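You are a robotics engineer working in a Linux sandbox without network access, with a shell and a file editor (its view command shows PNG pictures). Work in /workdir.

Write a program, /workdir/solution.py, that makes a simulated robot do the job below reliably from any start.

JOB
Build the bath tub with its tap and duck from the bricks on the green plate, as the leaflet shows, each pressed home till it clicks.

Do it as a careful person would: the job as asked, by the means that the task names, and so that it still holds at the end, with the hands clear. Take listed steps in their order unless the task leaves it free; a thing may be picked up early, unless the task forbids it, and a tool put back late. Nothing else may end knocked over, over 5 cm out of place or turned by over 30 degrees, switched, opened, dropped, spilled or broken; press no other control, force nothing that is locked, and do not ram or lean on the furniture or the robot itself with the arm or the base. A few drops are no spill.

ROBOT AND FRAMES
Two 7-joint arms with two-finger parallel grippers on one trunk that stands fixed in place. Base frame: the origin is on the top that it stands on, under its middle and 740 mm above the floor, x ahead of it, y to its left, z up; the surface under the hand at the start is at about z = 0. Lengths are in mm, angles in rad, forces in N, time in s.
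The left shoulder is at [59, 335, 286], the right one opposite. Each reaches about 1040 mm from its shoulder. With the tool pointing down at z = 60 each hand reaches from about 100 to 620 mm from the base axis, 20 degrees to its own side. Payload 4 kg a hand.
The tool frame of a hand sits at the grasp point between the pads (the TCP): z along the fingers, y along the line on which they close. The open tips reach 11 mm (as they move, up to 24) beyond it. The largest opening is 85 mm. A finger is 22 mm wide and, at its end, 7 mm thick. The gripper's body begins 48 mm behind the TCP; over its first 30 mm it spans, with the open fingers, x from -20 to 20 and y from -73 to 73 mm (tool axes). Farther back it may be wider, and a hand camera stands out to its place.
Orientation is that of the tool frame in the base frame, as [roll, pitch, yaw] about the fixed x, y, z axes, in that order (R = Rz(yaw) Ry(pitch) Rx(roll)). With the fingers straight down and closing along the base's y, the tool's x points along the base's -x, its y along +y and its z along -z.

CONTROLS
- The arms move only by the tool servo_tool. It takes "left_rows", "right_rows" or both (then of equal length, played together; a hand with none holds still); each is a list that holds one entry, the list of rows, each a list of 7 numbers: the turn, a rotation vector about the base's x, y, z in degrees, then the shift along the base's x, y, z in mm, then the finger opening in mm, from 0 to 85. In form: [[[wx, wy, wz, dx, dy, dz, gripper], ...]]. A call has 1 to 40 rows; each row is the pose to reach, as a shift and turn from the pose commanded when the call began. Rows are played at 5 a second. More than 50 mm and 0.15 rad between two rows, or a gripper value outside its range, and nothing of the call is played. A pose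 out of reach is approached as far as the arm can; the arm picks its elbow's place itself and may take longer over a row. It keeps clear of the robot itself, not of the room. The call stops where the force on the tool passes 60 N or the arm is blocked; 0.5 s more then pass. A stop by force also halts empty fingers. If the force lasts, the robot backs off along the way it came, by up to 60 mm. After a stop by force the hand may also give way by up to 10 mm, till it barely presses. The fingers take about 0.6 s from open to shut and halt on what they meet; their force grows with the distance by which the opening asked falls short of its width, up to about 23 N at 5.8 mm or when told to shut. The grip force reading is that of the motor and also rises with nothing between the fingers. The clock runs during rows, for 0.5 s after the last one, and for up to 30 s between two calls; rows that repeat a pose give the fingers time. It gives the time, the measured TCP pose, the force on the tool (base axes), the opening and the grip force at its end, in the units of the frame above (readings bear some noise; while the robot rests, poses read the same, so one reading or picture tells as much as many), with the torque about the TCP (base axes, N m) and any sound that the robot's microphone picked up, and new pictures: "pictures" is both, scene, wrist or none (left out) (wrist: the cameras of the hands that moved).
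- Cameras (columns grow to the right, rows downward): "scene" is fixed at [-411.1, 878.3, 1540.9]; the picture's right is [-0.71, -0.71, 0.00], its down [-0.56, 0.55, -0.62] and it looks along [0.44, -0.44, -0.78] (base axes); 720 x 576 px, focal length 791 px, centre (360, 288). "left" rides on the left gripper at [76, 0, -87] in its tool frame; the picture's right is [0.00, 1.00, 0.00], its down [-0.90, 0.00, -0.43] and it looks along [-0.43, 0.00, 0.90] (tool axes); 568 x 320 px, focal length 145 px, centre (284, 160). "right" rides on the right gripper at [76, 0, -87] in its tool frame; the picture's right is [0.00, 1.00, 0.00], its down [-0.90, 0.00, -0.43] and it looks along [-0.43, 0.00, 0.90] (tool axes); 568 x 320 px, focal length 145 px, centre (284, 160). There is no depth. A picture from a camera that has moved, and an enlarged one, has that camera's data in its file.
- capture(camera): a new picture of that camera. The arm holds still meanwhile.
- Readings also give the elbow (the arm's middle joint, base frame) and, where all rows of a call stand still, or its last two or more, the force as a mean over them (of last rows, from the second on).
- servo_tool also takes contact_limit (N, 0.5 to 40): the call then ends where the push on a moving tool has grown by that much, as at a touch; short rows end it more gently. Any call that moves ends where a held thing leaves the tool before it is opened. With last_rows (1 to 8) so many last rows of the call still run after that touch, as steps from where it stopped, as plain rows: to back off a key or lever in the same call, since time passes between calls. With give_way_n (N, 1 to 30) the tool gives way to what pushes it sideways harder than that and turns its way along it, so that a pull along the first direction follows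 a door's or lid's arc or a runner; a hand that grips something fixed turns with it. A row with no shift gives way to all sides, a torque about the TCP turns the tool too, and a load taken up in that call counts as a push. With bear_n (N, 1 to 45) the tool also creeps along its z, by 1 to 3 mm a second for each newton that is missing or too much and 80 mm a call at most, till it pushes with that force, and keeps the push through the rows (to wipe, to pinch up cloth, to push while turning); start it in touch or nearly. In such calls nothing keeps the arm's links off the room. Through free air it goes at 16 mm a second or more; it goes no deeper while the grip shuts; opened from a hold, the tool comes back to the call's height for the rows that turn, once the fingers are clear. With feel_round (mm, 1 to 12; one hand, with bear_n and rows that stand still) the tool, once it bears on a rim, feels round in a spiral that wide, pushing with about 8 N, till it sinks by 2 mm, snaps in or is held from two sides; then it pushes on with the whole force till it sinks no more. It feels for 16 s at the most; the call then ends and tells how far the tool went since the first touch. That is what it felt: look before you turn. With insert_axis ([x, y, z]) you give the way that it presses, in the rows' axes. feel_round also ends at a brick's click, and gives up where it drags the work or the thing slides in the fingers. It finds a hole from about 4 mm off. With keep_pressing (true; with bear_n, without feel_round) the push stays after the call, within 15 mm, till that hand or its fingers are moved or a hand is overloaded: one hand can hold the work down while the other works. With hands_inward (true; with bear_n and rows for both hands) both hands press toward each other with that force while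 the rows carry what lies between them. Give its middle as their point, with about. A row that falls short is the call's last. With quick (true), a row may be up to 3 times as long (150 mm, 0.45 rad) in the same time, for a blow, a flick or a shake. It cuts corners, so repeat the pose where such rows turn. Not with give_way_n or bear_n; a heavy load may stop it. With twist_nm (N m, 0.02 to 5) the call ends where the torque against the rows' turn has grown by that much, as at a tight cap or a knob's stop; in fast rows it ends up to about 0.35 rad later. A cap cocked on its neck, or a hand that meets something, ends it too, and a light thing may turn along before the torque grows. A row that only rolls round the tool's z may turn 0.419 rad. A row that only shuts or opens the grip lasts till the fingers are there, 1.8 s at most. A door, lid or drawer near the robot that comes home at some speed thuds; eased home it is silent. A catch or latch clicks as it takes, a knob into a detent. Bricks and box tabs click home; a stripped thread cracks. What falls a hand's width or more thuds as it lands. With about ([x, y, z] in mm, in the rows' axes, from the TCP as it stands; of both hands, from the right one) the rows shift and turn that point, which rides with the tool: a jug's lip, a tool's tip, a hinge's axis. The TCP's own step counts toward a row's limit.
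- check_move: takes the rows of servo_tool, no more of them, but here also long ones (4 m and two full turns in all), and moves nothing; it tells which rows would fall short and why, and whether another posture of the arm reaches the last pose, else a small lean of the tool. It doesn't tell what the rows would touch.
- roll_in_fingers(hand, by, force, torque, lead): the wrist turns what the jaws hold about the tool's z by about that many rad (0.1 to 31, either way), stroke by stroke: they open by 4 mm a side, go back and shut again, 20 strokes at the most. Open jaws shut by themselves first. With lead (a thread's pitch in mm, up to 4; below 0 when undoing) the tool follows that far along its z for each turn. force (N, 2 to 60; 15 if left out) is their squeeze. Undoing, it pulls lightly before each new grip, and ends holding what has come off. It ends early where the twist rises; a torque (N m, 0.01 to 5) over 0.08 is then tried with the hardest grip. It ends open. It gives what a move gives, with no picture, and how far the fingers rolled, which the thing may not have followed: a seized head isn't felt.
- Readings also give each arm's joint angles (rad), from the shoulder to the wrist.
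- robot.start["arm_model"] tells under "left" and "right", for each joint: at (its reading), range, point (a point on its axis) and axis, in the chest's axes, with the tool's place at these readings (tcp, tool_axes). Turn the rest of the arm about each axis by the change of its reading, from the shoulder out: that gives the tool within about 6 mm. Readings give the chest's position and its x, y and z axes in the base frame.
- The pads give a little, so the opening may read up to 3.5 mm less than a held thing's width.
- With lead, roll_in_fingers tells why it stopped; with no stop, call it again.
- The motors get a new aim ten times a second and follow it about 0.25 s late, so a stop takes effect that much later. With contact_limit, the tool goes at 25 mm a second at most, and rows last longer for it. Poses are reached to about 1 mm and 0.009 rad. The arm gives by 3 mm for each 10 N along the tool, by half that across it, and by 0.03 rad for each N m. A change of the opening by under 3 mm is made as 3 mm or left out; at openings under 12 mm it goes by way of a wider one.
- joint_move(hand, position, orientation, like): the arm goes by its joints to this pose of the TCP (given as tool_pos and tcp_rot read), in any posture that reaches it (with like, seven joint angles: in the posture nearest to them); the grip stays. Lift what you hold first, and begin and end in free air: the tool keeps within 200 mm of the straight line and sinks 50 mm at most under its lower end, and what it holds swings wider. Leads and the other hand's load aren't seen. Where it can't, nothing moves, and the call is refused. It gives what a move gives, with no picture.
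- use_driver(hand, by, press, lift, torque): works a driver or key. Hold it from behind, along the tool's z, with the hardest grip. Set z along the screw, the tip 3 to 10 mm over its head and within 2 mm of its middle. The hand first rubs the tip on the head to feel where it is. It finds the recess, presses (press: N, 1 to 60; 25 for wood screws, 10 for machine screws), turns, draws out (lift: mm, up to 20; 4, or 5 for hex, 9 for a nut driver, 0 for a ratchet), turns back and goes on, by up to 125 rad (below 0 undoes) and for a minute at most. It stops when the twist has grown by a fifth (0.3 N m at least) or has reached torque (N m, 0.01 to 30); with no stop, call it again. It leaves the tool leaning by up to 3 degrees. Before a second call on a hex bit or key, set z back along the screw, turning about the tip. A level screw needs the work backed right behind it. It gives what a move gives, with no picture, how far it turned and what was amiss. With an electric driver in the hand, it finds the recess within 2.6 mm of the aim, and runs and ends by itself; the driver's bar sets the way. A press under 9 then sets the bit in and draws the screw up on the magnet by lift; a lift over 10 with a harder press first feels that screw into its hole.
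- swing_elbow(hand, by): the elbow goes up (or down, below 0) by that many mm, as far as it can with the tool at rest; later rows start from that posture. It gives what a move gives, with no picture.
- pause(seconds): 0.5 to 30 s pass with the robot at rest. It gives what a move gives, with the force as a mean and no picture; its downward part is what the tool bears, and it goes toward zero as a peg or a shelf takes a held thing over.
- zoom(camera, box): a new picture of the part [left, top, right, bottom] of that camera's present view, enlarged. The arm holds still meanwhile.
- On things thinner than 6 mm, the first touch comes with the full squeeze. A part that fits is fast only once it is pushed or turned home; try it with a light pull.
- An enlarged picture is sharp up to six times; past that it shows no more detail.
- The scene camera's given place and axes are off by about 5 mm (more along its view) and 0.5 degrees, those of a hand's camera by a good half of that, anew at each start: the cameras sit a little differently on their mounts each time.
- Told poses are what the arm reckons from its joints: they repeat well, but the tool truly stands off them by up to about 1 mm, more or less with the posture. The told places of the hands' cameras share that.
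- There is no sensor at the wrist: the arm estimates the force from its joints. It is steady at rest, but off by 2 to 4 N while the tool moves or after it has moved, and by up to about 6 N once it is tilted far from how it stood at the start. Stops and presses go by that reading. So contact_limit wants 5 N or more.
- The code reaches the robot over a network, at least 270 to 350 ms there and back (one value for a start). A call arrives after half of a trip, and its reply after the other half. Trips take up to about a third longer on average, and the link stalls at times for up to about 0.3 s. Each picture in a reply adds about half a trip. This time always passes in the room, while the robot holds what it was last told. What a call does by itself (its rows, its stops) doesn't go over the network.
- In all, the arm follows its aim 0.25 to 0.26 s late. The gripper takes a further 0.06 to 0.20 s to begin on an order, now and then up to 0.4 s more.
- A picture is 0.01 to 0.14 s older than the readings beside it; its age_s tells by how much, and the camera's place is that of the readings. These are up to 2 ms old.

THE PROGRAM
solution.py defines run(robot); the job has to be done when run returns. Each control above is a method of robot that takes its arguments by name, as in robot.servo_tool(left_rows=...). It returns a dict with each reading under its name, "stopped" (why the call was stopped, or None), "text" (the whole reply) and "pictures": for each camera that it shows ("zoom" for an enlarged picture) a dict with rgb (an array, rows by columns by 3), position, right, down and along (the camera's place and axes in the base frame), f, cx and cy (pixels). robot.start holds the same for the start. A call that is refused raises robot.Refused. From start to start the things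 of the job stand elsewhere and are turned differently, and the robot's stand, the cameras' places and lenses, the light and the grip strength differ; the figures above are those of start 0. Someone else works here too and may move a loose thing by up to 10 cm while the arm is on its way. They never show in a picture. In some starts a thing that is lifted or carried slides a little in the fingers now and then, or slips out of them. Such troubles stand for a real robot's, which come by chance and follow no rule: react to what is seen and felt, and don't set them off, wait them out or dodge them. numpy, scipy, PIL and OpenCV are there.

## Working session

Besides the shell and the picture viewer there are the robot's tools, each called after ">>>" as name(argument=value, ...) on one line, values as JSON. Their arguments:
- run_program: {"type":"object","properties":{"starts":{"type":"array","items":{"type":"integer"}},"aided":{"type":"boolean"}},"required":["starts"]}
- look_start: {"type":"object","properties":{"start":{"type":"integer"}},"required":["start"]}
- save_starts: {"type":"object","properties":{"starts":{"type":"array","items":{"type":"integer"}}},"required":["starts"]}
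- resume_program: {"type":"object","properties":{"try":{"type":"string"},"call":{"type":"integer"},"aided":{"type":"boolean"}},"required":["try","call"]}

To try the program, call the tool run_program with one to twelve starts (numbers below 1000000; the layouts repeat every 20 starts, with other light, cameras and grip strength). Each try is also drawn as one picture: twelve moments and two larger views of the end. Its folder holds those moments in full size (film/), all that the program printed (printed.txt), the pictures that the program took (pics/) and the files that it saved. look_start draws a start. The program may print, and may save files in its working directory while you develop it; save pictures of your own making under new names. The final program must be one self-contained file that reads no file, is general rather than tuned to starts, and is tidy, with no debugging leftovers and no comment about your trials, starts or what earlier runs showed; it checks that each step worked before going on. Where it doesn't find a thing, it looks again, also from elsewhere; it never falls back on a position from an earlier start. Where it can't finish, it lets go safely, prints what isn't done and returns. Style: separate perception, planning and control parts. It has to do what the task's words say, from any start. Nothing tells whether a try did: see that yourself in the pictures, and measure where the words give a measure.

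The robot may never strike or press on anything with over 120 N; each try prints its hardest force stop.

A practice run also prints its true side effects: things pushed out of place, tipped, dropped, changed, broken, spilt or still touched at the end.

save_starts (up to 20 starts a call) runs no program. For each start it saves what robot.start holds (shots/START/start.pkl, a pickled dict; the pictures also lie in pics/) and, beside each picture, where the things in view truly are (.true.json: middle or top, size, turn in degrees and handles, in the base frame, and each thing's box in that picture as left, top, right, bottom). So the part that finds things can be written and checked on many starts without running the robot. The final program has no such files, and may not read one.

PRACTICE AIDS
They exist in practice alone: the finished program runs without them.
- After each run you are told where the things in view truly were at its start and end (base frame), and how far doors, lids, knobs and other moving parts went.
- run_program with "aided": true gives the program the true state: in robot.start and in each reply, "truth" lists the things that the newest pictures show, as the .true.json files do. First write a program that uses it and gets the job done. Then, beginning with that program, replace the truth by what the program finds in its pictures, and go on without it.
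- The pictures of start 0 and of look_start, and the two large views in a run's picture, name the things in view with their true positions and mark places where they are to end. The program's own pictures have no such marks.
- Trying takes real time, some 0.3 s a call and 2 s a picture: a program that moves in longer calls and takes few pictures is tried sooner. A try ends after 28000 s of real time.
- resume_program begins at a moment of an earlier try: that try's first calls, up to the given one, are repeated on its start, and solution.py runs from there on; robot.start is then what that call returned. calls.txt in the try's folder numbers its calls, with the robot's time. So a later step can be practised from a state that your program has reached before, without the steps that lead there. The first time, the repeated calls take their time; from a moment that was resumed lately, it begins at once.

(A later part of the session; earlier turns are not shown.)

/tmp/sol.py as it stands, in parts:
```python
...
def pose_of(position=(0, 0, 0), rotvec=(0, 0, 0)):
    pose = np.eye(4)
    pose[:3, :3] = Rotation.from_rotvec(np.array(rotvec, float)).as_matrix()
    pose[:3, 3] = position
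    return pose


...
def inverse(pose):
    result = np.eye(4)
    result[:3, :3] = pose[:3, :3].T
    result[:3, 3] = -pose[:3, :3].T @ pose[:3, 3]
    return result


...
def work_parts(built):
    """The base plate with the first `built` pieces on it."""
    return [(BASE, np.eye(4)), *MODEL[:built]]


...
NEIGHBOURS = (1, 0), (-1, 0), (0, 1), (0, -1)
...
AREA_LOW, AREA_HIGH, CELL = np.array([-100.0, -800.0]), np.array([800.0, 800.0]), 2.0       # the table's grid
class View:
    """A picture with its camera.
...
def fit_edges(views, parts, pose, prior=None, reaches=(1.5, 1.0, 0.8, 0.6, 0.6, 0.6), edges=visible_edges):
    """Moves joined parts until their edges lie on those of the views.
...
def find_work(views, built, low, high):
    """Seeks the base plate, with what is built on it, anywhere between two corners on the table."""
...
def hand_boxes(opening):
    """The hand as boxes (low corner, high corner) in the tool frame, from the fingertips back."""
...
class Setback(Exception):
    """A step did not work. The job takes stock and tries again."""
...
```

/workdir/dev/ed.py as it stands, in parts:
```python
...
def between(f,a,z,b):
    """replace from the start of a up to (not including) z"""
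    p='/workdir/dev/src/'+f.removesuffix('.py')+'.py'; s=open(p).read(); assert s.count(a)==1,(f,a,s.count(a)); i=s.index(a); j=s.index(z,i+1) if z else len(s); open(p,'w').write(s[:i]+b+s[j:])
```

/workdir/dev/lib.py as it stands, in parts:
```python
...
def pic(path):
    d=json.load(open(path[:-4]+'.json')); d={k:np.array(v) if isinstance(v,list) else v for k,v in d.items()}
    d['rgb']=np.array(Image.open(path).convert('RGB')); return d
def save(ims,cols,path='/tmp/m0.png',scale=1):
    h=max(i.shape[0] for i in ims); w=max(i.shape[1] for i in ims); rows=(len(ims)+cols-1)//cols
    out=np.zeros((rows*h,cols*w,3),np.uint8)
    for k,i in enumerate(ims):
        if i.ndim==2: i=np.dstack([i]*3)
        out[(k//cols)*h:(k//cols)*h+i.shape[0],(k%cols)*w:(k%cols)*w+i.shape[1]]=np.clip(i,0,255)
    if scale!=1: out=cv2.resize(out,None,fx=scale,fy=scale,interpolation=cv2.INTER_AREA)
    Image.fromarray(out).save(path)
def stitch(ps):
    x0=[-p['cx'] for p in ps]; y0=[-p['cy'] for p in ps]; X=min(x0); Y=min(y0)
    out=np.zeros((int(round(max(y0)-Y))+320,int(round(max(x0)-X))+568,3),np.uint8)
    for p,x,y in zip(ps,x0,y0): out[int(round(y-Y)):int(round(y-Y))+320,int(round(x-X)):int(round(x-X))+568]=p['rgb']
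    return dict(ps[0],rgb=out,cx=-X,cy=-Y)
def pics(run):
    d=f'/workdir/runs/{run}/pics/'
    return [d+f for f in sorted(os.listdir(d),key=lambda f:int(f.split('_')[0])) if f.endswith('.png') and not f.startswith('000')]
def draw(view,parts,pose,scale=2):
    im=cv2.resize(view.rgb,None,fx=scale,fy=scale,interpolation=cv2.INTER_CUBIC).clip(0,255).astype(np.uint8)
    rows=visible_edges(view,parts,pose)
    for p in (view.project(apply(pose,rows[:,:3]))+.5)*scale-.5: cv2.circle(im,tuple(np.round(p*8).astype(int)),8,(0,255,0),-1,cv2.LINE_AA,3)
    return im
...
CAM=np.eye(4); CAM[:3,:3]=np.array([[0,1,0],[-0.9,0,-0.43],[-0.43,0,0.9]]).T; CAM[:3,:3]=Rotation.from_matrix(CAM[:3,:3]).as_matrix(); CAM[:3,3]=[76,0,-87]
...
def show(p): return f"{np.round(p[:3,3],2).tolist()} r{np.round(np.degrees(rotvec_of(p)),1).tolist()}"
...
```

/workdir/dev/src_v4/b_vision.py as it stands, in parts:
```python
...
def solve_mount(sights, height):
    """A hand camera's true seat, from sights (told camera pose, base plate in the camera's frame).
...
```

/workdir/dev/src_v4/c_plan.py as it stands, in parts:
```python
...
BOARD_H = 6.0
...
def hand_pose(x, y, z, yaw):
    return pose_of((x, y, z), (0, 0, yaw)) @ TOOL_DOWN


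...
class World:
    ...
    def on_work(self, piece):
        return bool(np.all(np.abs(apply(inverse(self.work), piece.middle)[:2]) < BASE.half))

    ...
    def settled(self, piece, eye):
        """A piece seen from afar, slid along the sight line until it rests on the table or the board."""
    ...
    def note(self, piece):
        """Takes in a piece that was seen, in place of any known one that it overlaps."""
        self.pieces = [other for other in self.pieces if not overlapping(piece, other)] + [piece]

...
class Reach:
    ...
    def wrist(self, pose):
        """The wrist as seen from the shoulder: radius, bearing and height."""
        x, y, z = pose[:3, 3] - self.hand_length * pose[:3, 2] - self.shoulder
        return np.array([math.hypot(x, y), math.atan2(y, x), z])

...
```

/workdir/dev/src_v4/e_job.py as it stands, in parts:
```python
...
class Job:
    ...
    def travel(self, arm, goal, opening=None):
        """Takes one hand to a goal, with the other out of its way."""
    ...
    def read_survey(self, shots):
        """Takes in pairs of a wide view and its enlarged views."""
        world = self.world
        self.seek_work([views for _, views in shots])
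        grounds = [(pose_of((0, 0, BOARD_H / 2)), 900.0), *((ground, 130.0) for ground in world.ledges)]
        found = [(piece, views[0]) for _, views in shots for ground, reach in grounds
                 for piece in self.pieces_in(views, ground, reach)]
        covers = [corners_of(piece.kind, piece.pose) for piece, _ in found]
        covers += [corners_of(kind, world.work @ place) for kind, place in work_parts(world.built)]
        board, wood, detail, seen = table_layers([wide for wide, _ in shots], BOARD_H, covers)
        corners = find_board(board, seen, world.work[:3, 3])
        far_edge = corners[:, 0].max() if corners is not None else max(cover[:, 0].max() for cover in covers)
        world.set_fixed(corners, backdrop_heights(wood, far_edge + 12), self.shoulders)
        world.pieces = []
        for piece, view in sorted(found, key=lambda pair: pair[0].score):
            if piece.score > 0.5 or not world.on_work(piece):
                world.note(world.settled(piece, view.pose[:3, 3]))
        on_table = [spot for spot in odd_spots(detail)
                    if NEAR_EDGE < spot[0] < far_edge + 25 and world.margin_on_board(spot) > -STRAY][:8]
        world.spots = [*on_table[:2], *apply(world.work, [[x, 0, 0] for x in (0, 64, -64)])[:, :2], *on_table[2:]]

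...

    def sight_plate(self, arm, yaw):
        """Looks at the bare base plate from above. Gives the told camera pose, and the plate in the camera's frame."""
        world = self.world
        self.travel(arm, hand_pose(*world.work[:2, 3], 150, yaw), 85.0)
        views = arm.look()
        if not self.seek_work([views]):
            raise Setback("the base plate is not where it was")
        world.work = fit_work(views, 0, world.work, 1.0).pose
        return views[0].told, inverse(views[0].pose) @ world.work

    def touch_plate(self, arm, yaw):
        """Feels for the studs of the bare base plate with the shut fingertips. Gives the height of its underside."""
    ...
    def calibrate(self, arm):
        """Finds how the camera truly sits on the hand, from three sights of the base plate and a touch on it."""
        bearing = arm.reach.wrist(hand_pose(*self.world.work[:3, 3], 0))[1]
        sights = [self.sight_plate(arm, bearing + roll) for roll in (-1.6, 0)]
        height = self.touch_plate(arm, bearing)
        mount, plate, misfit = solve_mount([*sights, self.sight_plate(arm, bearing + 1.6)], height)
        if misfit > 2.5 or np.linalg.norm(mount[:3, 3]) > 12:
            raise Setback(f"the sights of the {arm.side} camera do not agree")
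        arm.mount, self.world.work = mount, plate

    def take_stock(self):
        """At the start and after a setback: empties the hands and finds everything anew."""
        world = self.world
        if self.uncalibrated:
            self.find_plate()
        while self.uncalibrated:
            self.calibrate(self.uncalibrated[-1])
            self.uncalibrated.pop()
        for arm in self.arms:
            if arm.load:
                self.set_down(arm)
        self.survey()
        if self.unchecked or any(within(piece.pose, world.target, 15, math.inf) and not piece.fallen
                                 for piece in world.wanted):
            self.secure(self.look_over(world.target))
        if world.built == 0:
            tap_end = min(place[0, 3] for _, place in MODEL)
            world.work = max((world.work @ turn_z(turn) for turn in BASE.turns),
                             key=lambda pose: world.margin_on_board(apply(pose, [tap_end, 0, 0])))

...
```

View /workdir/runs/023_start401/film.png

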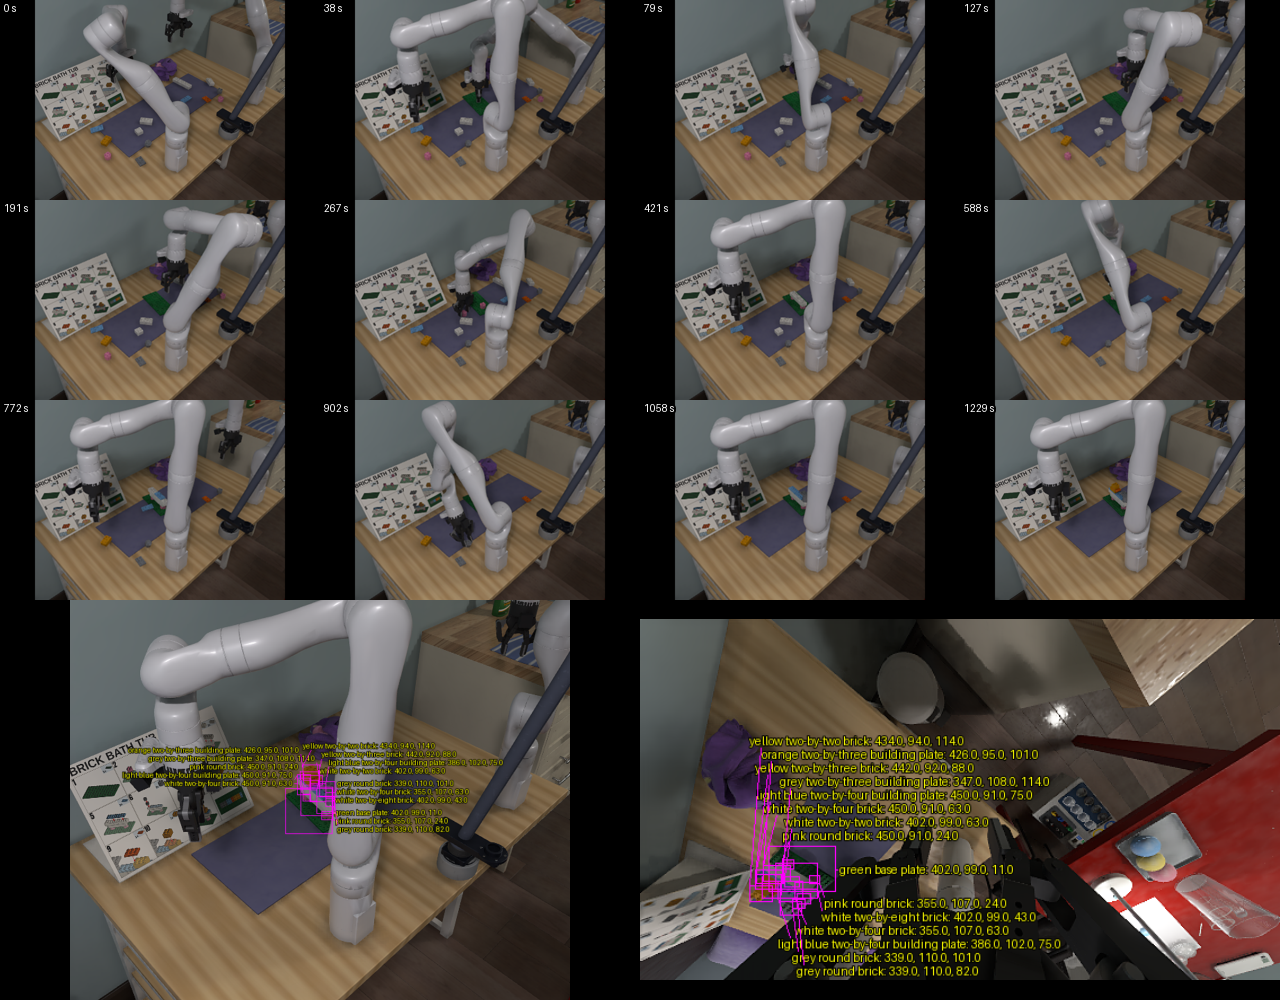

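```bash
cd /workdir; grep -v "  \. [lr] [0-9]r" runs/023_start409/log.txt | head -60 | cut -c1-220
```

```text
[0 0s p0] take_stock
[1 5s p0]   . l 22r [-216.8, -46.5, 88.9] -> [327.9, 270.3, 332.2] yaw-27.6 t0.3 F[ 0.3  0.3 -1.6] o85.0 g0.0   [-0.4, -0.1, -0.5, 1.8, -0.0, 1.4, 0.3]
[3 13s p0]   . r 22r [-61.0, -189.3, 12.8] -> [311.0, -244.0, 342.6] yaw28.9 t0.1 F[1.8 0.6 0.1] o85.0 g0.0   [0.4, -0.1, 0.0, 1.8, 0.0, 1.4, 0.2]
[10 15s p6] calibrate
[11 22s p6]   . l 14r [-38.6, 289.8, -13.5] -> [250.6, 559.6, 330.1] yaw48.4 t0.3 F[-0.6 -0.7 -0.9] o85.0 g0.0   [-0.9, -0.0, 0.0, 1.8, 0.0, 1.4, 0.0]
[12 26s p6]   . r 17r [-48.3, 298.8, -193.9] -> [240.7, 29.5, 150.3] yaw-28.4 t0.3 F[ 1.  -0.4  0.1] o85.0 g0.1   [0.9, 0.4, -0.2, 1.9, 0.1, 0.8, -1.7]
[15 32s p8]   . r 17r [1.4, 0.1, -0.3] -> [241.6, 29.4, 150.1] yaw63.0 t0.1 F[1.2 0.  0.1] o85.0 g0.0   [0.7, 0.5, -0.6, 1.9, 0.4, 0.9, -0.4]
[21 44s p10]   . r 18r [-1.1, -0.3, 69.4] -> [243.7, 28.2, 149.9] yaw154.9 t0.2 F[0.9 1.1 0.4] o85.0 g0.0   [0.4, 0.7, -1.1, 1.9, 0.7, 1.0, 0.9]
[23 44s p12] MOUNT [-4.23, 2.61, 7.95] r[0.33, 0.19, 0.49] plate [237.6, 31.0, 6.1] yaw153.3 t0.0 misfit 4.16
[23 44s p12] SETBACK in calibrate : the sights of the right camera do not agree
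[23 44s p12] take_stock
[24 51s p12]   . r 25r [49.6, -288.2, 192.5] -> [292.7, -260.2, 342.2] yaw6.3 t0.3 F[1.9 1.4 0.3] o85.0 g0.0   [-0.5, -0.2, -0.6, 1.9, -0.1, 1.4, 0.0]
[26 56s p12]   . l 14r [38.4, -289.6, 13.9] -> [288.6, 269.8, 343.8] yaw0.1 t0.2 F[ 0.6 -0.5 -0.3] o85.0 g0.2   [-0.4, -0.2, -0.5, 1.9, -0.1, 1.4, -0.1]
[32 56s p18] calibrate
[33 64s p18]   . l 14r [-38.5, 290.0, -13.8] -> [250.3, 560.1, 330.7] yaw48.7 t0.1 F[-0.2 -0.9 -0.1] o85.0 g0.1   [-0.8, -0.0, 0.1, 1.8, 0.0, 1.4, 0.0]
[34 68s p18]   . r 17r [-48.9, 299.1, -193.9] -> [240.6, 29.3, 150.3] yaw-28.3 t0.1 F[0.9 0.3 0.6] o85.0 g0.1   [0.6, 0.5, -0.7, 1.9, 0.4, 0.9, -2.0]
[37 74s p20]   . r 17r [1.5, 0.3, -0.3] -> [242.6, 29.5, 150.0] yaw63.1 t0.1 F[ 0.   0.8 -0.8] o85.0 g0.0   [0.4, 0.7, -1.1, 1.9, 0.8, 1.1, -0.7]
[43 86s p22]   . r 18r [-0.0, -0.8, 69.4] -> [244.0, 28.2, 149.6] yaw155.1 t0.1 F[ 1.1 -0.4  1.3] o85.0 g0.0   [0.3, 1.0, -1.5, 1.9, 1.0, 1.3, 0.6]
[45 86s p24] MOUNT [-4.3, 2.57, 7.99] r[0.33, 0.2, 0.43] plate [237.7, 31.1, 6.1] yaw153.4 t0.0 misfit 4.07
[45 86s p24] SETBACK in calibrate : the sights of the right camera do not agree
[45 86s p24] take_stock
[46 94s p24]   . r 25r [49.4, -288.2, 192.8] -> [294.1, -260.0, 342.4] yaw6.0 t0.2 F[ 2.6  0.7 -0.7] o85.0 g0.0   [-1.4, 0.4, -2.1, 1.9, 0.3, 1.5, -0.7]
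[48 101s p24]   . joint_move right [287.6, -270.0, 344.0] yaw0.4 t0.4 [0.1, -0.2, -0.1, 1.9, -0.0, 1.4, -0.2] 
[49 105s p24]   . l 14r [38.7, -290.1, 13.3] -> [288.7, 269.9, 343.9] yaw0.1 t0.3 F[ 0.9 -0.1 -0.5] o85.0 g0.1   [-0.3, -0.2, -0.4, 1.9, -0.1, 1.4, -0.1]
[55 105s p30] calibrate
[56 112s p30]   . l 14r [-38.6, 289.9, -13.9] -> [249.9, 559.5, 330.2] yaw48.3 t0.2 F[-0.2 -1.4 -0.6] o85.0 g0.2   [-0.7, -0.0, 0.1, 1.8, 0.0, 1.4, 0.0]
[57 117s p30]   . r 17r [-46.8, 299.9, -194.0] -> [241.1, 30.3, 150.0] yaw-28.5 t0.3 F[0.8 1.  0.9] o85.0 g0.1   [0.8, 0.4, -0.4, 1.9, 0.2, 0.8, -1.8]
[60 122s p32]   . r 17r [1.4, -0.4, 0.0] -> [242.6, 29.2, 150.0] yaw63.7 t0.1 F[ 0.2  0.4 -1.3] o85.0 g0.1   [0.6, 0.5, -0.8, 1.9, 0.5, 0.9, -0.4]
[66 135s p34]   . r 18r [-0.6, -0.6, 69.3] -> [244.8, 28.0, 149.8] yaw154.9 t0.1 F[ 1.2  0.9 -1. ] o85.0 g0.0   [0.4, 0.7, -1.2, 1.9, 0.8, 1.1, 0.9]
[68 135s p36] MOUNT [-3.98, 2.56, 8.03] r[0.34, 0.15, 0.5] plate [238.1, 31.2, 6.1] yaw153.3 t0.0 misfit 4.16
[68 135s p36] SETBACK in calibrate : the sights of the right camera do not agree
[68 135s p36] take_stock
[69 142s p36]   . r 25r [48.6, -288.1, 192.6] -> [293.4, -259.8, 342.0] yaw6.6 t0.2 F[ 0.9  1.6 -0.9] o85.0 g0.0   [-0.8, -0.2, -0.8, 1.9, -0.2, 1.4, 0.1]
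[71 147s p36]   . l 14r [39.1, -289.5, 13.8] -> [289.4, 270.3, 343.9] yaw-0.1 t0.2 F[ 0.4  1.5 -0.1] o85.0 g0.0   [-0.2, -0.2, -0.4, 1.9, -0.1, 1.4, -0.1]
[77 147s p42] calibrate
[78 154s p42]   . l 14r [-39.3, 289.5, -13.9] -> [249.5, 560.1, 330.4] yaw48.5 t0.3 F[ 0.2 -0.2  0.2] o85.0 g0.1   [-0.7, -0.0, 0.2, 1.8, 0.0, 1.4, 0.0]
[79 159s p42]   . r 17r [-47.4, 299.9, -193.9] -> [241.0, 29.9, 150.4] yaw-28.2 t0.3 F[ 0.5  2.1 -1.4] o85.0 g0.0   [0.6, 0.6, -0.8, 1.9, 0.5, 0.9, -2.1]
[82 165s p44]   . r 17r [1.3, 0.1, -0.4] -> [242.7, 29.8, 150.2] yaw63.2 t0.1 F[0.6 0.2 0.4] o85.0 g0.0   [0.4, 0.8, -1.2, 1.9, 0.8, 1.1, -0.8]
[88 177s p46]   . r 18r [-0.6, 0.4, 69.3] -> [244.3, 29.0, 149.8] yaw154.9 t0.1 F[ 0.7  1.4 -0.1] o84.8 g0.0   [0.3, 1.0, -1.5, 1.9, 1.0, 1.4, 0.6]
[90 177s p48] MOUNT [-4.2, 2.49, 8.19] r[0.33, 0.21, 0.43] plate [238.0, 31.3, 6.1] yaw153.4 t0.0 misfit 4.07
[90 177s p48] SETBACK in calibrate : the sights of the right camera do not agree
[90 177s p48] take_stock
[91 184s p48]   . r 25r [49.1, -289.0, 192.6] -> [293.7, -260.0, 342.5] yaw6.4 t0.4 F[2.3 0.7 0.1] o84.8 g0.0   [-1.3, 0.4, -2.1, 1.9, 0.4, 1.5, -0.7]
[93 192s p48]   . joint_move right [288.4, -270.2, 343.8] yaw0.2 t0.6 [0.1, -0.2, -0.1, 1.9, -0.0, 1.4, -0.2] 
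[94 195s p48]   . l 14r [39.5, -290.1, 13.6] -> [288.8, 270.2, 343.9] yaw-0.0 t0.1 F[-0.4  0.7  0.3] o85.0 g0.0   [-0.2, -0.2, -0.3, 1.9, -0.1, 1.4, -0.1]
[100 195s p54] calibrate
[101 202s p54]   . l 14r [-38.7, 289.6, -13.9] -> [250.2, 560.0, 330.1] yaw48.4 t0.1 F[-0.5 -2.1  0.1] o85.0 g0.1   [-0.6, -0.0, 0.2, 1.8, 0.0, 1.4, 0.0]
[102 207s p54]   . r 17r [-47.7, 300.0, -193.8] -> [240.8, 29.8, 149.8] yaw-28.3 t0.2 F[0.5 1.4 0.1] o84.8 g0.1   [0.8, 0.4, -0.3, 1.9, 0.2, 0.8, -1.8]
[105 212s p56]   . r 17r [1.7, -0.0, 0.2] -> [242.2, 29.8, 150.7] yaw63.4 t0.4 F[ 2.   0.2 -0.5] o84.8 g0.0   [0.6, 0.5, -0.8, 1.9, 0.4, 0.9, -0.4]
[111 225s p58]   . r 18r [-0.2, -0.8, 69.5] -> [245.2, 28.9, 150.0] yaw155.1 t0.1 F[ 1.1  0.1 -0.8] o85.0 g0.2   [0.4, 0.7, -1.1, 1.9, 0.8, 1.1, 0.9]
[113 225s p60] MOUNT [-2.5, -2.76, 5.61] r[0.32, 0.3, 0.19] plate [244.2, 30.2, 6.0] yaw153.6 t0.0 misfit 0.47
[113 225s p60] calibrate
[114 231s p60]   . r 23r [121.1, -472.0, 136.0] -> [365.7, -443.7, 285.9] yaw5.5 t0.1 F[ 1.2  1.2 -0.7] o85.0 g0.1   [-1.0, 0.1, -0.7, 1.8, 0.1, 1.2, 0.4]
[115 234s p60]   . r 10r [-115.6, -116.5, 44.1] -> [250.5, -560.0, 329.5] yaw-48.5 t0.2 F[0.8 0.5 1.2] o85.0 g0.1   
[116 239s p60]   . l 22r [96.6, -410.6, -132.4] -> [346.3, 149.3, 197.6] yaw-102.5 t0.3 F[-0.3 -0.8  0.5] o85.0 g0.1   [0.1, 0.3, -0.5, 2.0, 0.2, 0.9, 1.1]
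[120 248s p62]   . l 17r [2.7, 2.9, -0.1] -> [247.3, 33.0, 150.5] yaw-58.6 t0.2 F[-0.7 -0.9  0.9] o85.0 g0.0   [0.8, 0.3, -0.3, 2.0, 0.1, 0.8, -0.1]
[126 259s p64]   . l 18r [-0.1, -0.3, 69.4] -> [242.6, 32.8, 150.1] yaw33.3 t0.2 F[ 0.5 -0.3  0.5] o84.8 g0.0   [1.1, 0.3, 0.1, 2.1, -0.1, 0.8, -1.5]
[128 259s p66] MOUNT [-0.85, -0.22, -7.43] r[0.05, -0.0, 0.02] plate [244.8, 30.6, 5.9] yaw153.4 t0.0 misfit 0.62
[129 264s p66]   . l 15r [46.4, 237.2, 193.9] -> [288.4, 269.6, 344.2] yaw0.1 t0.2 F[ 0.   0.5 -0.1] o84.8 g0.1   [0.8, -0.2, 0.4, 1.9, 0.1, 1.4, -0.4]
[130 268s p66]   . r 14r [38.5, 290.0, 14.5] -> [288.3, -269.9, 344.0] yaw0.0 t0.2 F[1.6 0.1 1.9] o85.0 g0.1   [-0.8, -0.3, -0.8, 1.9, -0.2, 1.5, 0.1]
```

```bash
cd /workdir; awk '/===== 5/{c++} c>=1' runs/023_start411/log.txt | head -30 | cut -c1-200; grep -A16 "SURVEY" runs/023_start411/log.txt | head -17 | cut -c1-200; echo; awk '/===== 12/{c++} /===== 13/{c=0} c>=1' runs/023_start404/log.txt | tail -32 | cut -c1-200
```

```text
[186 307s p80] ===== 5 white 2x4 brick
[186 307s p80] approach
[186 307s p80] plan None
[186 307s p80] SETBACK in approach : no white 2x4 brick is to be had
[186 307s p80] take_stock
[187 312s p80]   . l 17r [-40.8, 267.4, 212.6] -> [288.8, 269.9, 343.8] yaw-0.2 t0.0 F[-1.2 -1.5 -1. ] o85.0 g0.1   [0.8, -0.2, 0.4, 1.9, 0.1, 1.4, -0.4]
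[188 316s p80]   . r 14r [38.4, 289.5, 14.1] -> [288.9, -269.6, 344.1] yaw0.1 t0.2 F[-0.2  0.6  0. ] o84.9 g0.1   [-0.5, -0.2, -0.6, 1.9, -0.1, 1.4, -0.0]
[202 316s p94] SURVEY work [333.0, 1.2, 6.0] yaw-150.4 t0.3 board [[495.0, 359.0], [495.0, -360.0], [227.0, -360.0], [227.0, 359.0]] missing []
[202 316s p94]      - grey round brick [193.0, -22.1, 18.4] yaw114.9 t0.0 0.41
[202 316s p94]      - grey round brick [184.1, -37.7, 0.0] yaw-155.2 t0.0 0.68
[202 316s p94]      - yellow 2x3 brick [403.0, 404.2, -0.0] yaw10.5 t0.0 0.69
[202 316s p94]      - light blue 2x4 plate [293.7, -128.6, 6.0] yaw-179.9 t0.0 0.69
[202 316s p94]      - yellow 2x2 brick [212.7, 135.5, 3.8] yaw111.6 t10.3 0.73
[202 316s p94]      - grey 2x3 plate [242.1, 299.0, 6.0] yaw-128.7 t0.0 0.77
[202 316s p94]      - orange 2x3 plate [357.4, -357.4, 6.0] yaw-174.0 t0.0 0.77
[202 316s p94]      - white 2x4 brick [339.5, 176.6, 6.0] yaw-74.7 t0.0 0.81
[202 316s p94]      - grey round brick [312.9, -264.7, 6.0] yaw1.7 t0.0 0.85
[202 316s p94]      - light blue 2x4 plate [459.2, 332.1, 6.0] yaw120.8 t0.0 0.89
[202 316s p94] ===== 5 white 2x4 brick
[202 316s p94] approach
[202 316s p94] plan right white 2x4 brick at [339.5, 176.6, 6.0] yaw-74.7 t0.0 s0.81  direct=True open46 tool [337.4, 184.3, 37.2] yaw105.3 t0.0
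[203 334s p94]   . l 14r [-38.8, 290.1, -13.8] -> [250.1, 560.0, 330.3] yaw48.9 t0.3 F[-0.8 -0.5  0.8] o85.0 g0.0   [0.3, -0.1, 1.1, 1.8, 0.1, 1.4, -0.1]
[204 338s p94]   . joint_move left [249.8, 560.3, 330.3] yaw49.0 t0.4 [-0.5, -0.0, 0.4, 1.8, 0.0, 1.4, 0.0] 
[205 344s p94]   . r 24r [48.5, 453.9, -256.9] -> [337.3, 184.5, 87.2] yaw105.2 t0.1 F[0.2 1.1 0.8] o45.9 g0.2   [0.7, 1.0, -0.9, 1.3, 0.8, 1.2, 0.3]
[207 344s p96] plan right white 2x4 brick at [341.0, 176.8, 6.1] yaw-75.1 t0.0 s0.90  direct=True open46 tool [339.0, 184.5, 37.3] yaw104.9 t0.0
[207 344s p96] pick
[208 347s p96]   . r 3r [1.7, 0.0, -25.9] -> [339.5, 183.8, 61.2] yaw105.1 t0.0 F[-0.2  1.7  0.9] o45.9 g0.0   
[209 349s p96]   . r 6r [-0.5, 0.7, -23.9] -> [338.7, 184.8, 36.9] yaw104.9 t0.3 F[-0.4  0.5  0.4] o45.9 g0.0   
[210 351s p96]   . r 2r [0.0, 0.0, 0.0] -> [338.7, 184.9, 37.1] yaw104.9 t0.3 F[-0.2  0.6  0.5] o31.6 g40.5   
[211 353s p96]   . r 5r [0.3, -0.4, 24.2] -> [339.3, 184.0, 61.5] yaw104.9 t0.2 F[ 0.   1.3 -1.1] o31.6 g40.9   
[55 92s p32] SURVEY work [335.5, 1.5, 5.4] yaw-149.9 t0.1 board [[495.0, 359.0], [495.0, -360.0], [227.0, -360.0], [227.0, 359.0]] missing []
[55 92s p32]      - grey round brick [183.6, -37.7, 0.0] yaw-156.1 t0.0 0.68
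[55 92s p32]      - light blue 2x4 plate [293.6, -128.2, 6.0] yaw0.1 t0.0 0.68
[55 92s p32]      - pink round brick [182.6, -126.9, 0.0] yaw76.3 t0.0 0.70
[55 92s p32]      - yellow 2x2 brick [212.2, 135.1, 3.5] yaw-157.4 t10.3 0.72
[55 92s p32]      - yellow 2x3 brick [403.0, 404.6, 0.0] yaw-169.3 t0.0 0.72
[55 92s p32]      - orange 2x3 plate [357.2, -356.9, 6.0] yaw-174.2 t0.0 0.75
[55 92s p32]      - grey 2x3 plate [242.0, 299.0, 6.0] yaw51.2 t0.0 0.79
[55 92s p32]      - white 2x4 brick [339.6, 176.7, 6.0] yaw105.2 t0.0 0.80
[55 92s p32]      - grey round brick [312.3, -264.7, 6.0] yaw-88.4 t0.0 0.81
[55 92s p32]      - white 2x4 brick [252.8, -218.2, 6.0] yaw-105.5 t0.0 0.82
[55 92s p32]      - white 2x2 brick [399.1, 153.2, 6.0] yaw179.2 t0.0 0.82
[55 92s p32]      - white 2x8 brick [397.8, -198.5, 6.0] yaw-94.1 t0.0 0.82
[55 92s p32]      - pink round brick [322.3, 338.7, 6.0] yaw14.3 t0.0 0.84
[55 92s p32]      - light blue 2x4 plate [459.0, 332.0, 6.0] yaw120.9 t0.0 0.89
[55 92s p32] ===== 0 pink round brick
[55 92s p32] approach

[425 779s p158]   sight: piece in target [1.35, 0.25, 43.6] r[0.03, -0.8, 0.44] tips in piece [6.43 0.77 2.16]
[426 783s p158]   . l 12r [0.9, -0.3, -37.8] -> [310.8, 68.3, 125.8] yaw-40.6 t1.1 F[-1.  -1.1  2.6] o31.4 g23.8   
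[428 783s p160]   piece [0.02, -0.03, 0.51] r[-0.0, 0.01, -0.04] 0.72/0.76 n218
[428 783s p160]   work [334.7, 49.5, 5.4] yaw139.6 t0.2 moved [0.09, -0.02, 0.03] r[-0.06, 0.03, 0.03] 0.74/0.75 n730
[428 783s p160]   sight: piece in target [-0.13, 0.19, 5.79] r[0.15, -0.01, -0.15] tips in piece [6.41 0.8  1.64]
[429 786s p160]   . l 2r [0.0, 0.2, -1.1] -> [310.7, 68.4, 124.7] yaw-40.6 t1.1 F[-0.4 -1.8  3. ] o31.4 g24.2   
[429 786s p160] press 24.0
[430 788s p160]   . l 6r [-0.5, 0.6, -6.0] -> [310.8, 68.5, 123.9] yaw-40.6 t1.1 F[-1.6 -0.8 15.2] o31.4 g24.1   
[431 790s p160]   . l 4r [-0.3, 0.3, -3.0] -> [311.0, 68.3, 123.4] yaw-40.6 t1.1 F[-2.2  0.  19.7] o31.4 g24.1   
[432 791s p160]   . l 3r [-0.2, 0.2, -2.0] -> [310.4, 68.6, 119.3] yaw-40.5 t1.5 F[-1.5 -0.9 15.1] o31.4 g24.1  click 
[433 793s p160]   . l 4r [0.5, -0.5, 5.5] -> [310.6, 68.5, 119.5] yaw-40.5 t1.2 F[-0.4 -1.   3.6] o31.4 g23.5  pop 
[435 793s p162]   piece [0.15, -0.08, 0.16] r[-0.37, -2.22, -0.18] 0.72/0.89 n218
[435 793s p162]   work [335.1, 49.1, 5.6] yaw139.5 t0.3 moved [-0.57, 0.11, 0.16] r[-0.04, -0.0, -0.11] 0.73/0.75 n729
[435 793s p162]   sight: piece in target [0.8, -0.04, -0.5] r[-0.18, -2.12, -0.11] tips in piece [6.31 0.89 1.25]
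[436 796s p162]   . l 2r [0.0, 0.0, 0.0] -> [310.5, 68.5, 119.5] yaw-40.5 t1.1 F[-0.5 -1.1  2.2] o45.9 g0.1   
[437 798s p162]   . l 5r [0.0, 0.0, 50.0] -> [310.4, 69.1, 170.1] yaw-40.6 t1.2 F[ 0.7 -1.6 -1. ] o45.9 g0.0   
[437 798s p162] secure; clicks 0
[439 798s p164]   work [334.8, 49.3, 5.4] yaw139.5 t0.2 moved [0.33, 0.01, -0.2] r[0.06, -0.01, 0.02] 0.76/0.67 n901
[439 798s p164]   piece [-0.43, 0.04, 1.05] r[0.0, -0.03, -0.08] 0.84/0.71 n266
[439 798s p164] push_home
[440 801s p164]   . l 2r [0.0, 0.0, 0.0] -> [310.4, 69.1, 169.9] yaw-40.6 t1.1 F[ 0.8 -1.6 -1. ] o0.0 g19.3   
[441 804s p164]   . l 4r [0.2, 0.4, -34.0] -> [310.2, 69.3, 135.3] yaw-40.5 t0.1 F[0.9 1.  2.3] o0.0 g19.6   
[441 804s p164] press 46.0
[442 806s p164]   . l 6r [-0.5, 0.6, -6.0] -> [310.0, 70.0, 130.6] yaw-40.5 t0.1 F[0.1 0.  3.3] o0.0 g19.4   
[443 808s p164]   . l 6r [-0.5, 0.6, -6.0] -> [309.8, 70.1, 129.9] yaw-40.5 t0.3 F[-1.   1.2 14.9] o0.0 g13.7  click 
[444 809s p164]   . l 4r [0.6, -0.6, 6.6] -> [309.8, 70.1, 130.1] yaw-40.5 t0.1 F[0.2 0.  1.6] o0.0 g19.5   
[445 810s p164]   . l 2r [0.8, -0.6, 9.8] -> [311.1, 70.0, 140.4] yaw-40.5 t0.1 F[-0.4 -0.7 -0.7] o0.0 g19.1   
[446 812s p164]   . l 3r [-0.7, -0.9, 29.7] -> [310.9, 68.5, 169.8] yaw-40.5 t0.8 F[-1.8 -0.5 -0.6] o0.0 g18.9   
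[447 814s p164]   . l 2r [0.0, 0.0, 0.0] -> [310.9, 68.6, 169.6] yaw-40.5 t0.8 F[-1.7 -0.5 -0.6] o46.6 g0.1   
[449 814s p166]   work [334.9, 49.3, 5.4] yaw139.6 t0.3 moved [-0.02, -0.12, 0.01] r[-0.0, -0.03, 0.03] 0.76/0.68 n898
[449 814s p166]   piece [0.26, 0.05, -0.19] r[0.0, -0.01, -0.06] 0.80/0.81 n280
[449 814s p166] built 13
```

```bash
cd /workdir; export OMP_NUM_THREADS=1; cat > /tmp/c.py <<'EOF'
exec(open('/workdir/dev/lib.py').read())
P=pics('023_start409'); ims=[]
for first in (7,9,11,55,57,59):
    ps=[pic(P[i-1]) for i in (first,first+1)]; tool=View(ps[0]).told@inverse(CAM)
    vs=[View(p,None,[(tool,lo-1.5,hi+1.5) for lo,hi in hand_boxes(85)[:-1]]) for p in ps]
    f=find_work(vs,0,AREA_LOW,AREA_HIGH)
    def worth(pose):
        g=fit_edges(vs, work_parts(0), pose, (pose, (0.05,) * 3 + (0.001,) * 3), (0.6,)); return f"{g.studs:.2f}/{g.outline:.2f}/{g.samples}"
    print(first,show(f.pose),f"{f.studs:.2f}/{f.outline:.2f}",[worth(f.pose@pose_of((i*16,j*16,0))) for i,j in NEIGHBOURS])
    if first<20: ims.append(draw(View(stitch(ps)),work_parts(0),f.pose,1))
save(ims,3,'/tmp/m0.png',0.9)
EOF
python /tmp/c.py
```

```text
7 [242.1, 29.6, 12.65] r[0.6, 0.1, -26.3] 0.82/0.80 ['0.83/0.72/1267', '0.75/0.57/1397', '0.69/0.15/1380', '0.68/0.14/1381']
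9 [244.18, 28.02, 12.43] r[0.6, 0.3, 153.7] 0.84/0.67 ['0.78/0.39/1406', '0.80/0.42/1378', '0.71/0.25/1433', '0.73/0.23/1450']
11 [231.19, 37.59, 12.65] r[-0.5, 0.6, 153.7] 0.88/0.72 ['0.88/0.72/1143', '0.87/0.70/1378', '0.73/0.05/1248', '0.74/0.04/1246']
55 [242.47, 29.79, 12.58] r[0.5, 0.1, -26.3] 0.82/0.84 ['0.83/0.74/1257', '0.75/0.60/1386', '0.69/0.18/1377', '0.68/0.17/1378']
57 [244.7, 28.3, 12.7] r[0.5, 0.3, 153.7] 0.84/0.66 ['0.78/0.36/1424', '0.80/0.39/1378', '0.71/0.28/1444', '0.73/0.26/1458']
59 [245.78, 30.75, 12.86] r[-0.5, 0.6, 153.7] 0.87/0.76 ['0.88/0.74/1250', '0.81/0.59/1380', '0.73/0.12/1376', '0.74/0.13/1379']
```

View /tmp/m0.png

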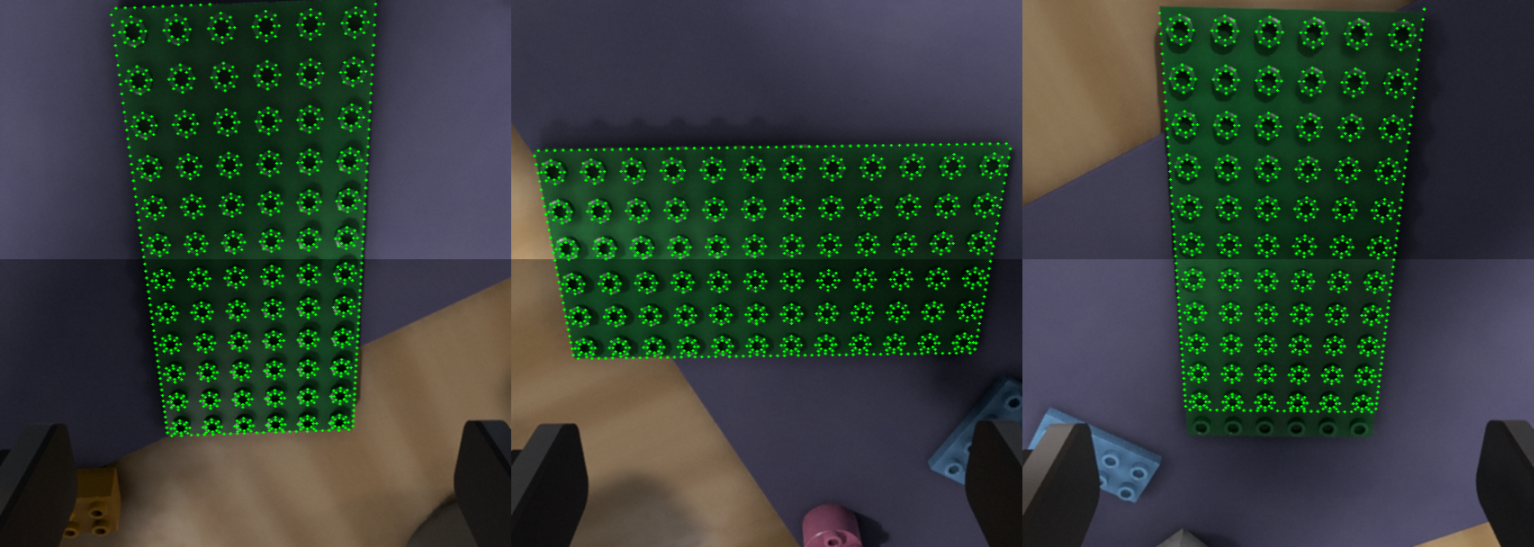

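```bash
cd /workdir; python - <<'EOF'
import glob,re,numpy as np
M=[]
for f in glob.glob('runs/0*/log.txt'):
    for l in open(f):
        m=re.search(r'MOUNT (\[.*?\]) r(\[.*?\]).*misfit (\S+)',l)
        if m and float(m.group(3))<2.5: M.append((re.search(r'start(\d+)',f).group(1),eval(m.group(1))+eval(m.group(2))+[float(m.group(3))]))
A=np.array([m for _,m in M]); print(len(A)); print(A.mean(0).round(2),A.std(0).round(2),np.abs(A).max(0)); n=np.linalg.norm(A[:,:3],axis=1); print(np.sort(n)[-12:].round(1)); print(np.sort(A[:,6])[-10:])
EOF
grep -c "do not agree" runs/0*/log.txt | grep -v ":0"
```

```text
145
[-0.16 -0.2  -1.06 -0.03 -0.01 -0.    0.41] [1.79 1.55 3.81 0.18 0.15 0.08 0.15] [ 4.39  4.91 10.83  0.56  0.45  0.19  0.9 ]
[ 8.5  8.6  8.8  8.9  9.1  9.2  9.6  9.6  9.7  9.8 10.7 11.1]
[0.7  0.71 0.73 0.75 0.77 0.78 0.79 0.79 0.83 0.9 ]
runs/017_start113/log.txt:1
runs/023_start403/log.txt:1
runs/023_start409/log.txt:4
```

```bash
cd /workdir; grep -n "plan \|=====" runs/023_start411/log.txt | head -24 | cut -c1-190; awk '/===== 8/{c++} c==1' runs/023_start409/log.txt | head -22 | cut -c1-190; grep -A8 "SURVEY" runs/023_start409/log.txt | tail -9 | cut -c1-120
```

```text
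44:[55 92s p32] ===== 0 pink round brick
46:[55 92s p32] plan left pink round brick at [182.6, -126.9, 0.0] yaw76.3 t0.0 s0.70  direct=True open46 tool [182.6, -126.9, 31.2] yaw-13.7 t0.0
49:[59 113s p34] plan left pink round brick at [180.4, -128.1, -1.2] yaw-103.3 t0.0 s0.79  direct=True open46 tool [180.4, -128.1, 30.0] yaw-13.3 t0.0
75:[77 139s p40] ===== 1 pink round brick
77:[77 139s p40] plan left pink round brick at [322.3, 338.7, 6.0] yaw14.3 t0.0 s0.84  direct=False open46 tool [325.6, 339.6, 36.5] yaw14.3 t8.6
79:[80 145s p42] plan left pink round brick at [321.5, 338.2, 5.0] yaw14.2 t0.0 s0.87  direct=False open46 tool [324.8, 339.1, 35.5] yaw14.2 t8.6
93:[91 167s p44] ===== 1 pink round brick
95:[91 167s p44] plan left pink round brick at [390.6, 220.2, 6.0] yaw14.1 t0.0 s1.00  direct=True open46 tool [390.6, 220.2, 37.2] yaw14.1 t0.0
97:[94 169s p46] plan left pink round brick at [390.9, 220.1, 5.0] yaw-75.7 t0.0 s0.84  direct=True open46 tool [390.9, 220.1, 36.2] yaw14.3 t0.0
127:[115 200s p54] ===== 2 white 2x8 brick
129:[115 200s p54] plan left white 2x8 brick at [397.8, -198.5, 6.0] yaw-94.1 t0.0 s0.82  direct=True open46 tool [397.8, -198.5, 37.2] yaw-94.1 t0.0
131:[118 204s p56] plan left white 2x8 brick at [396.9, -197.3, 5.1] yaw-93.8 t0.0 s0.90  direct=True open46 tool [396.9, -197.3, 36.4] yaw-93.8 t0.0
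160:[139 236s p62] ===== 3 white 2x4 brick
162:[139 236s p62] plan left white 2x4 brick at [252.8, -218.2, 6.0] yaw-105.5 t0.0 s0.82  direct=True open46 tool [254.9, -210.5, 37.2] yaw-105.5 t0.0
164:[142 243s p64] plan left white 2x4 brick at [252.0, -218.4, 5.2] yaw74.7 t0.0 s0.88  direct=True open46 tool [254.1, -210.7, 36.5] yaw-105.3 t0.0
196:[165 276s p72] ===== 4 white 2x2 brick
198:[165 276s p72] plan left white 2x2 brick at [399.1, 153.2, 6.0] yaw179.2 t0.0 s0.82  direct=True open46 tool [399.1, 153.2, 37.2] yaw-0.8 t0.0
200:[168 280s p74] plan left white 2x2 brick at [399.5, 153.6, 5.2] yaw179.0 t0.0 s0.87  direct=True open46 tool [399.5, 153.6, 36.4] yaw-1.0 t0.0
226:[186 307s p80] ===== 5 white 2x4 brick
228:[186 307s p80] plan None
244:[202 316s p94] ===== 5 white 2x4 brick
246:[202 316s p94] plan right white 2x4 brick at [339.5, 176.6, 6.0] yaw-74.7 t0.0 s0.81  direct=True open46 tool [337.4, 184.3, 37.2] yaw105.3 t0.0
250:[207 344s p96] plan right white 2x4 brick at [341.0, 176.8, 6.1] yaw-75.1 t0.0 s0.90  direct=True open46 tool [339.0, 184.5, 37.3] yaw104.9 t0.0
277:[226 373s p102] ===== 6 light blue 2x4 plate
[367 666s p158] ===== 8 grey round brick
[367 666s p158] approach
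[367 666s p158] plan right grey round brick at [200.4, 272.9, 6.0] yaw5.2 t0.0 s0.68  direct=True open46 tool [200.4, 272.9, 37.2] yaw95.2 t0.0
[368 671s p158]   . r 12r [75.8, 58.9, -28.8] -> [277.6, 110.4, 114.5] yaw95.3 t0.2 F[ 1.  -0.2  0.7] o45.6 g0.1   
[369 674s p158]   . r 10r [-77.2, 162.5, -27.3] -> [201.1, 273.0, 87.1] yaw95.2 t0.3 F[ 1.5 -0.1  0.9] o45.6 g0.0   
[371 674s p160] plan right grey round brick at [199.7, 272.5, 5.4] yaw5.0 t0.0 s0.83  direct=True open46 tool [199.7, 272.5, 36.7] yaw95.0 t0.0
[371 674s p160] pick
[372 677s p160]   . r 3r [-1.4, -0.5, -26.4] -> [199.0, 271.9, 60.5] yaw95.3 t0.2 F[1.9 0.3 0.3] o45.6 g0.1   
[373 679s p160]   . r 6r [0.7, 0.6, -23.8] -> [199.6, 272.7, 36.7] yaw94.7 t0.2 F[1.2 0.6 0.2] o45.6 g0.0   
[374 681s p160]   . r 2r [0.0, 0.0, 0.0] -> [199.7, 272.9, 37.1] yaw94.7 t0.2 F[1.3 0.7 0.1] o0.0 g21.6   
[375 683s p160]   . r 2r [0.0, 0.0, 0.0] -> [199.7, 272.9, 37.0] yaw94.7 t0.2 F[1.2 0.6 0.1] o46.4 g0.0   
[376 684s p160]   . r 3r [-0.0, -0.4, 23.7] -> [199.9, 272.2, 60.6] yaw95.3 t0.4 F[ 0.9  0.7 -1.2] o46.4 g0.1   
[376 684s p160] SETBACK in pick : the fingers did not get hold of the grey round brick
[376 684s p160] take_stock
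[377 687s p160]   . r 11r [77.6, -162.4, 54.2] -> [277.0, 110.5, 115.1] yaw95.2 t0.4 F[ 0.9 -0.6  0.6] o85.0 g0.1   
[378 692s p160]   . r 21r [12.0, -380.5, 228.9] -> [289.8, -270.9, 343.5] yaw-0.1 t0.5 F[0.9 0.8 0.7] o85.0 g0.0   [-1.4, 0.4, -2.1, 1.9, 0.3, 1.5, -0.7]
[379 698s p160]   . joint_move right [290.0, -271.1, 343.5] yaw-0.3 t0.3 [0.2, -0.2, -0.0, 1.9, -0.0, 1.4, -0.2] 
[380 702s p160]   . l 14r [38.8, -289.5, 14.5] -> [288.7, 270.0, 344.4] yaw0.3 t0.2 F[ 0.3 -0.1 -0.4] o85.0 g0.0   [-0.7, -0.2, -0.7, 1.9, -0.2, 1.4, 0.0]
[394 702s p174] SURVEY work [244.9, 29.9, 6.2] yaw153.3 t0.1 board [[177.0, 409.0], [445.0, 409.0], [445.0, -309.0], [177.0, -309.0]] missing []
[394 702s p174]      - grey round brick [156.0, -242.3, 0.0] yaw103.5 t0.0 0.59
[394 702s p174]      - grey 2x3 plate [160.8, 376.7, 3.5] yaw110.7 t9.2 0.68
[394 702s p174]      - yellow 2x2 brick [166.4, 178.0, 4.3] yaw149.0 t11.3 0.68
[394 702s p174] SURVEY work [244.9, 29.9, 6.2] yaw153.3 t0.1 board [[177.0, 409.0], [445.0, 409.0], [445.0, -309.0], [17
[394 702s p174]      - grey round brick [156.0, -242.3, 0.0] yaw103.5 t0.0 0.59
[394 702s p174]      - grey 2x3 plate [160.8, 376.7, 3.5] yaw110.7 t9.2 0.68
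[394 702s p174]      - yellow 2x2 brick [166.4, 178.0, 4.3] yaw149.0 t11.3 0.68
[394 702s p174]      - orange 2x3 plate [164.5, -348.8, 0.0] yaw34.1 t0.0 0.72
[394 702s p174]      - yellow 2x3 brick [274.1, 440.7, 0.0] yaw100.9 t0.0 0.78
[394 702s p174]      - grey round brick [255.8, 217.6, 6.0] yaw-80.5 t0.0 0.80
[394 702s p174] ===== 8 grey round brick
[394 702s p174] approach
```

```bash
cd /workdir; cat > /tmp/e7.py <<'EOF'
import sys; sys.path.insert(0,'/workdir/dev'); from ed import *
V,P,J='b_vision.py','c_plan.py','e_job.py'
sub(J,'''    def sight_plate(self, arm, yaw):
        """Looks at the bare base plate from above. Gives the told camera pose, and the plate in the camera's frame."""
        world = self.world
        self.travel(arm, hand_pose(*world.work[:2, 3], 150, yaw), 85.0)
''','''    def sight_plate(self, arm, level, yaw):
        """Looks at the whole bare plate from above. Gives the told camera pose, and the plate in the camera's frame."""
        world = self.world
        self.travel(arm, hand_pose(*world.work[:2, 3], level, yaw) @ pose_of((18, 0, 0)), 85.0)
''')
between(J,'''        bearing = arm.reach.wrist(hand_pose(*self.world.work[:3, 3], 0))[1]''','''    def take_stock(''','''        for level in (150, 180, 210):
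            bearing = arm.reach.wrist(hand_pose(*self.world.work[:3, 3], 0))[1]
            sights = [self.sight_plate(arm, level, bearing + roll) for roll in (-1.6, 0)]
            height = self.touch_plate(arm, bearing)
            mount, plate, misfit = solve_mount([*sights, self.sight_plate(arm, level, bearing + 1.6)], height)
            if misfit < 2.5 and np.all(np.abs(mount[:3, 3]) < (9, 9, 20)):
                arm.mount, self.world.work = mount, plate
                return
        raise Setback(f"the sights of the {arm.side} camera do not agree")

''')
sub(J,'''            if piece.score > 0.5 or not world.on_work(piece):
                world.note(world.settled(piece, view.pose[:3, 3]))
''','''            piece = world.settled(piece, view.pose[:3, 3])
            if piece.score > 0.5 or (piece.pose[2, 3] < BOARD_H + 4 and not world.on_work(piece)):
                world.note(piece)
''')
EOF
python /tmp/e7.py; awk 'length>120{print FILENAME":"FNR": "$0}' dev/src/*.py; dev/make.sh; grep -h "MOUNT" runs/017_start113/log.txt runs/023_start403/log.txt | cut -c1-160; grep -h -- "- grey 2x3\|SURVEY" runs/023_start401/log.txt | cut -c1-170 | head -8
```

```text
2218 solution.py
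[24 48s p12] MOUNT [-2.76, -2.88, 9.93] r[0.03, 0.1, 0.1] plate [358.1, 15.4, -2.5] yaw-92.1 t0.0 misfit 0.83
[46 89s p24] MOUNT [-2.73, 0.82, 2.35] r[0.08, 0.06, 0.08] plate [421.7, 11.9, 5.8] yaw87.8 t0.0 misfit 0.23
[61 125s p30] MOUNT [-0.61, -0.02, 4.03] r[-0.14, -0.27, -0.1] plate [422.0, 11.6, 6.3] yaw87.2 t0.0 misfit 0.55
[23 44s p12] MOUNT [13.49, -25.76, -10.92] r[0.03, 1.75, -2.94] plate [351.3, 5.2, 5.8] yaw93.1 t0.0 misfit 30.09
[45 88s p24] MOUNT [-1.6, -1.06, 0.95] r[-0.03, 0.23, 0.13] plate [372.9, -47.7, 5.8] yaw90.4 t0.0 misfit 0.40
[60 122s p30] MOUNT [1.1, 0.7, -0.58] r[0.12, 0.11, 0.03] plate [371.1, -47.9, 5.9] yaw90.6 t0.0 misfit 0.27
[54 88s p32] SURVEY work [406.9, 98.3, 5.9] yaw-10.8 t0.2 board [[493.0, 459.0], [494.0, -260.0], [226.0, -261.0], [225.0, 459.0]] missing ['grey 2x3 plate']
[70 106s p46] SURVEY work [406.9, 98.3, 5.9] yaw-10.8 t0.2 board [[492.0, 459.0], [495.0, -260.0], [226.0, -261.0], [223.0, 458.0]] missing []
[70 106s p46]      - grey 2x3 plate [170.0, 436.9, 0.0] yaw168.9 t0.0 0.64
[95 152s p62] SURVEY work [407.0, 98.0, 5.8] yaw-10.9 t0.1 board [[493.0, 459.0], [495.0, -260.0], [227.0, -261.0], [224.0, 458.0]] missing ['grey 2x3 plate']
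[111 170s p76] SURVEY work [407.0, 98.0, 5.8] yaw-10.9 t0.1 board [[492.0, 459.0], [495.0, -260.0], [226.0, -261.0], [223.0, 458.0]] missing []
[111 170s p76]      - grey 2x3 plate [170.1, 437.4, 0.0] yaw168.5 t0.0 0.69
[172 280s p104] SURVEY work [407.0, 97.5, 6.0] yaw-11.2 t0.2 board [[224.0, 458.0], [493.0, 459.0], [495.0, -260.0], [226.0, -261.0]] missing ['grey 2x3 plate']
[188 297s p118] SURVEY work [407.0, 97.5, 6.0] yaw-11.2 t0.2 board [[223.0, 458.0], [492.0, 459.0], [495.0, -260.0], [226.0, -261.0]] missing []
```

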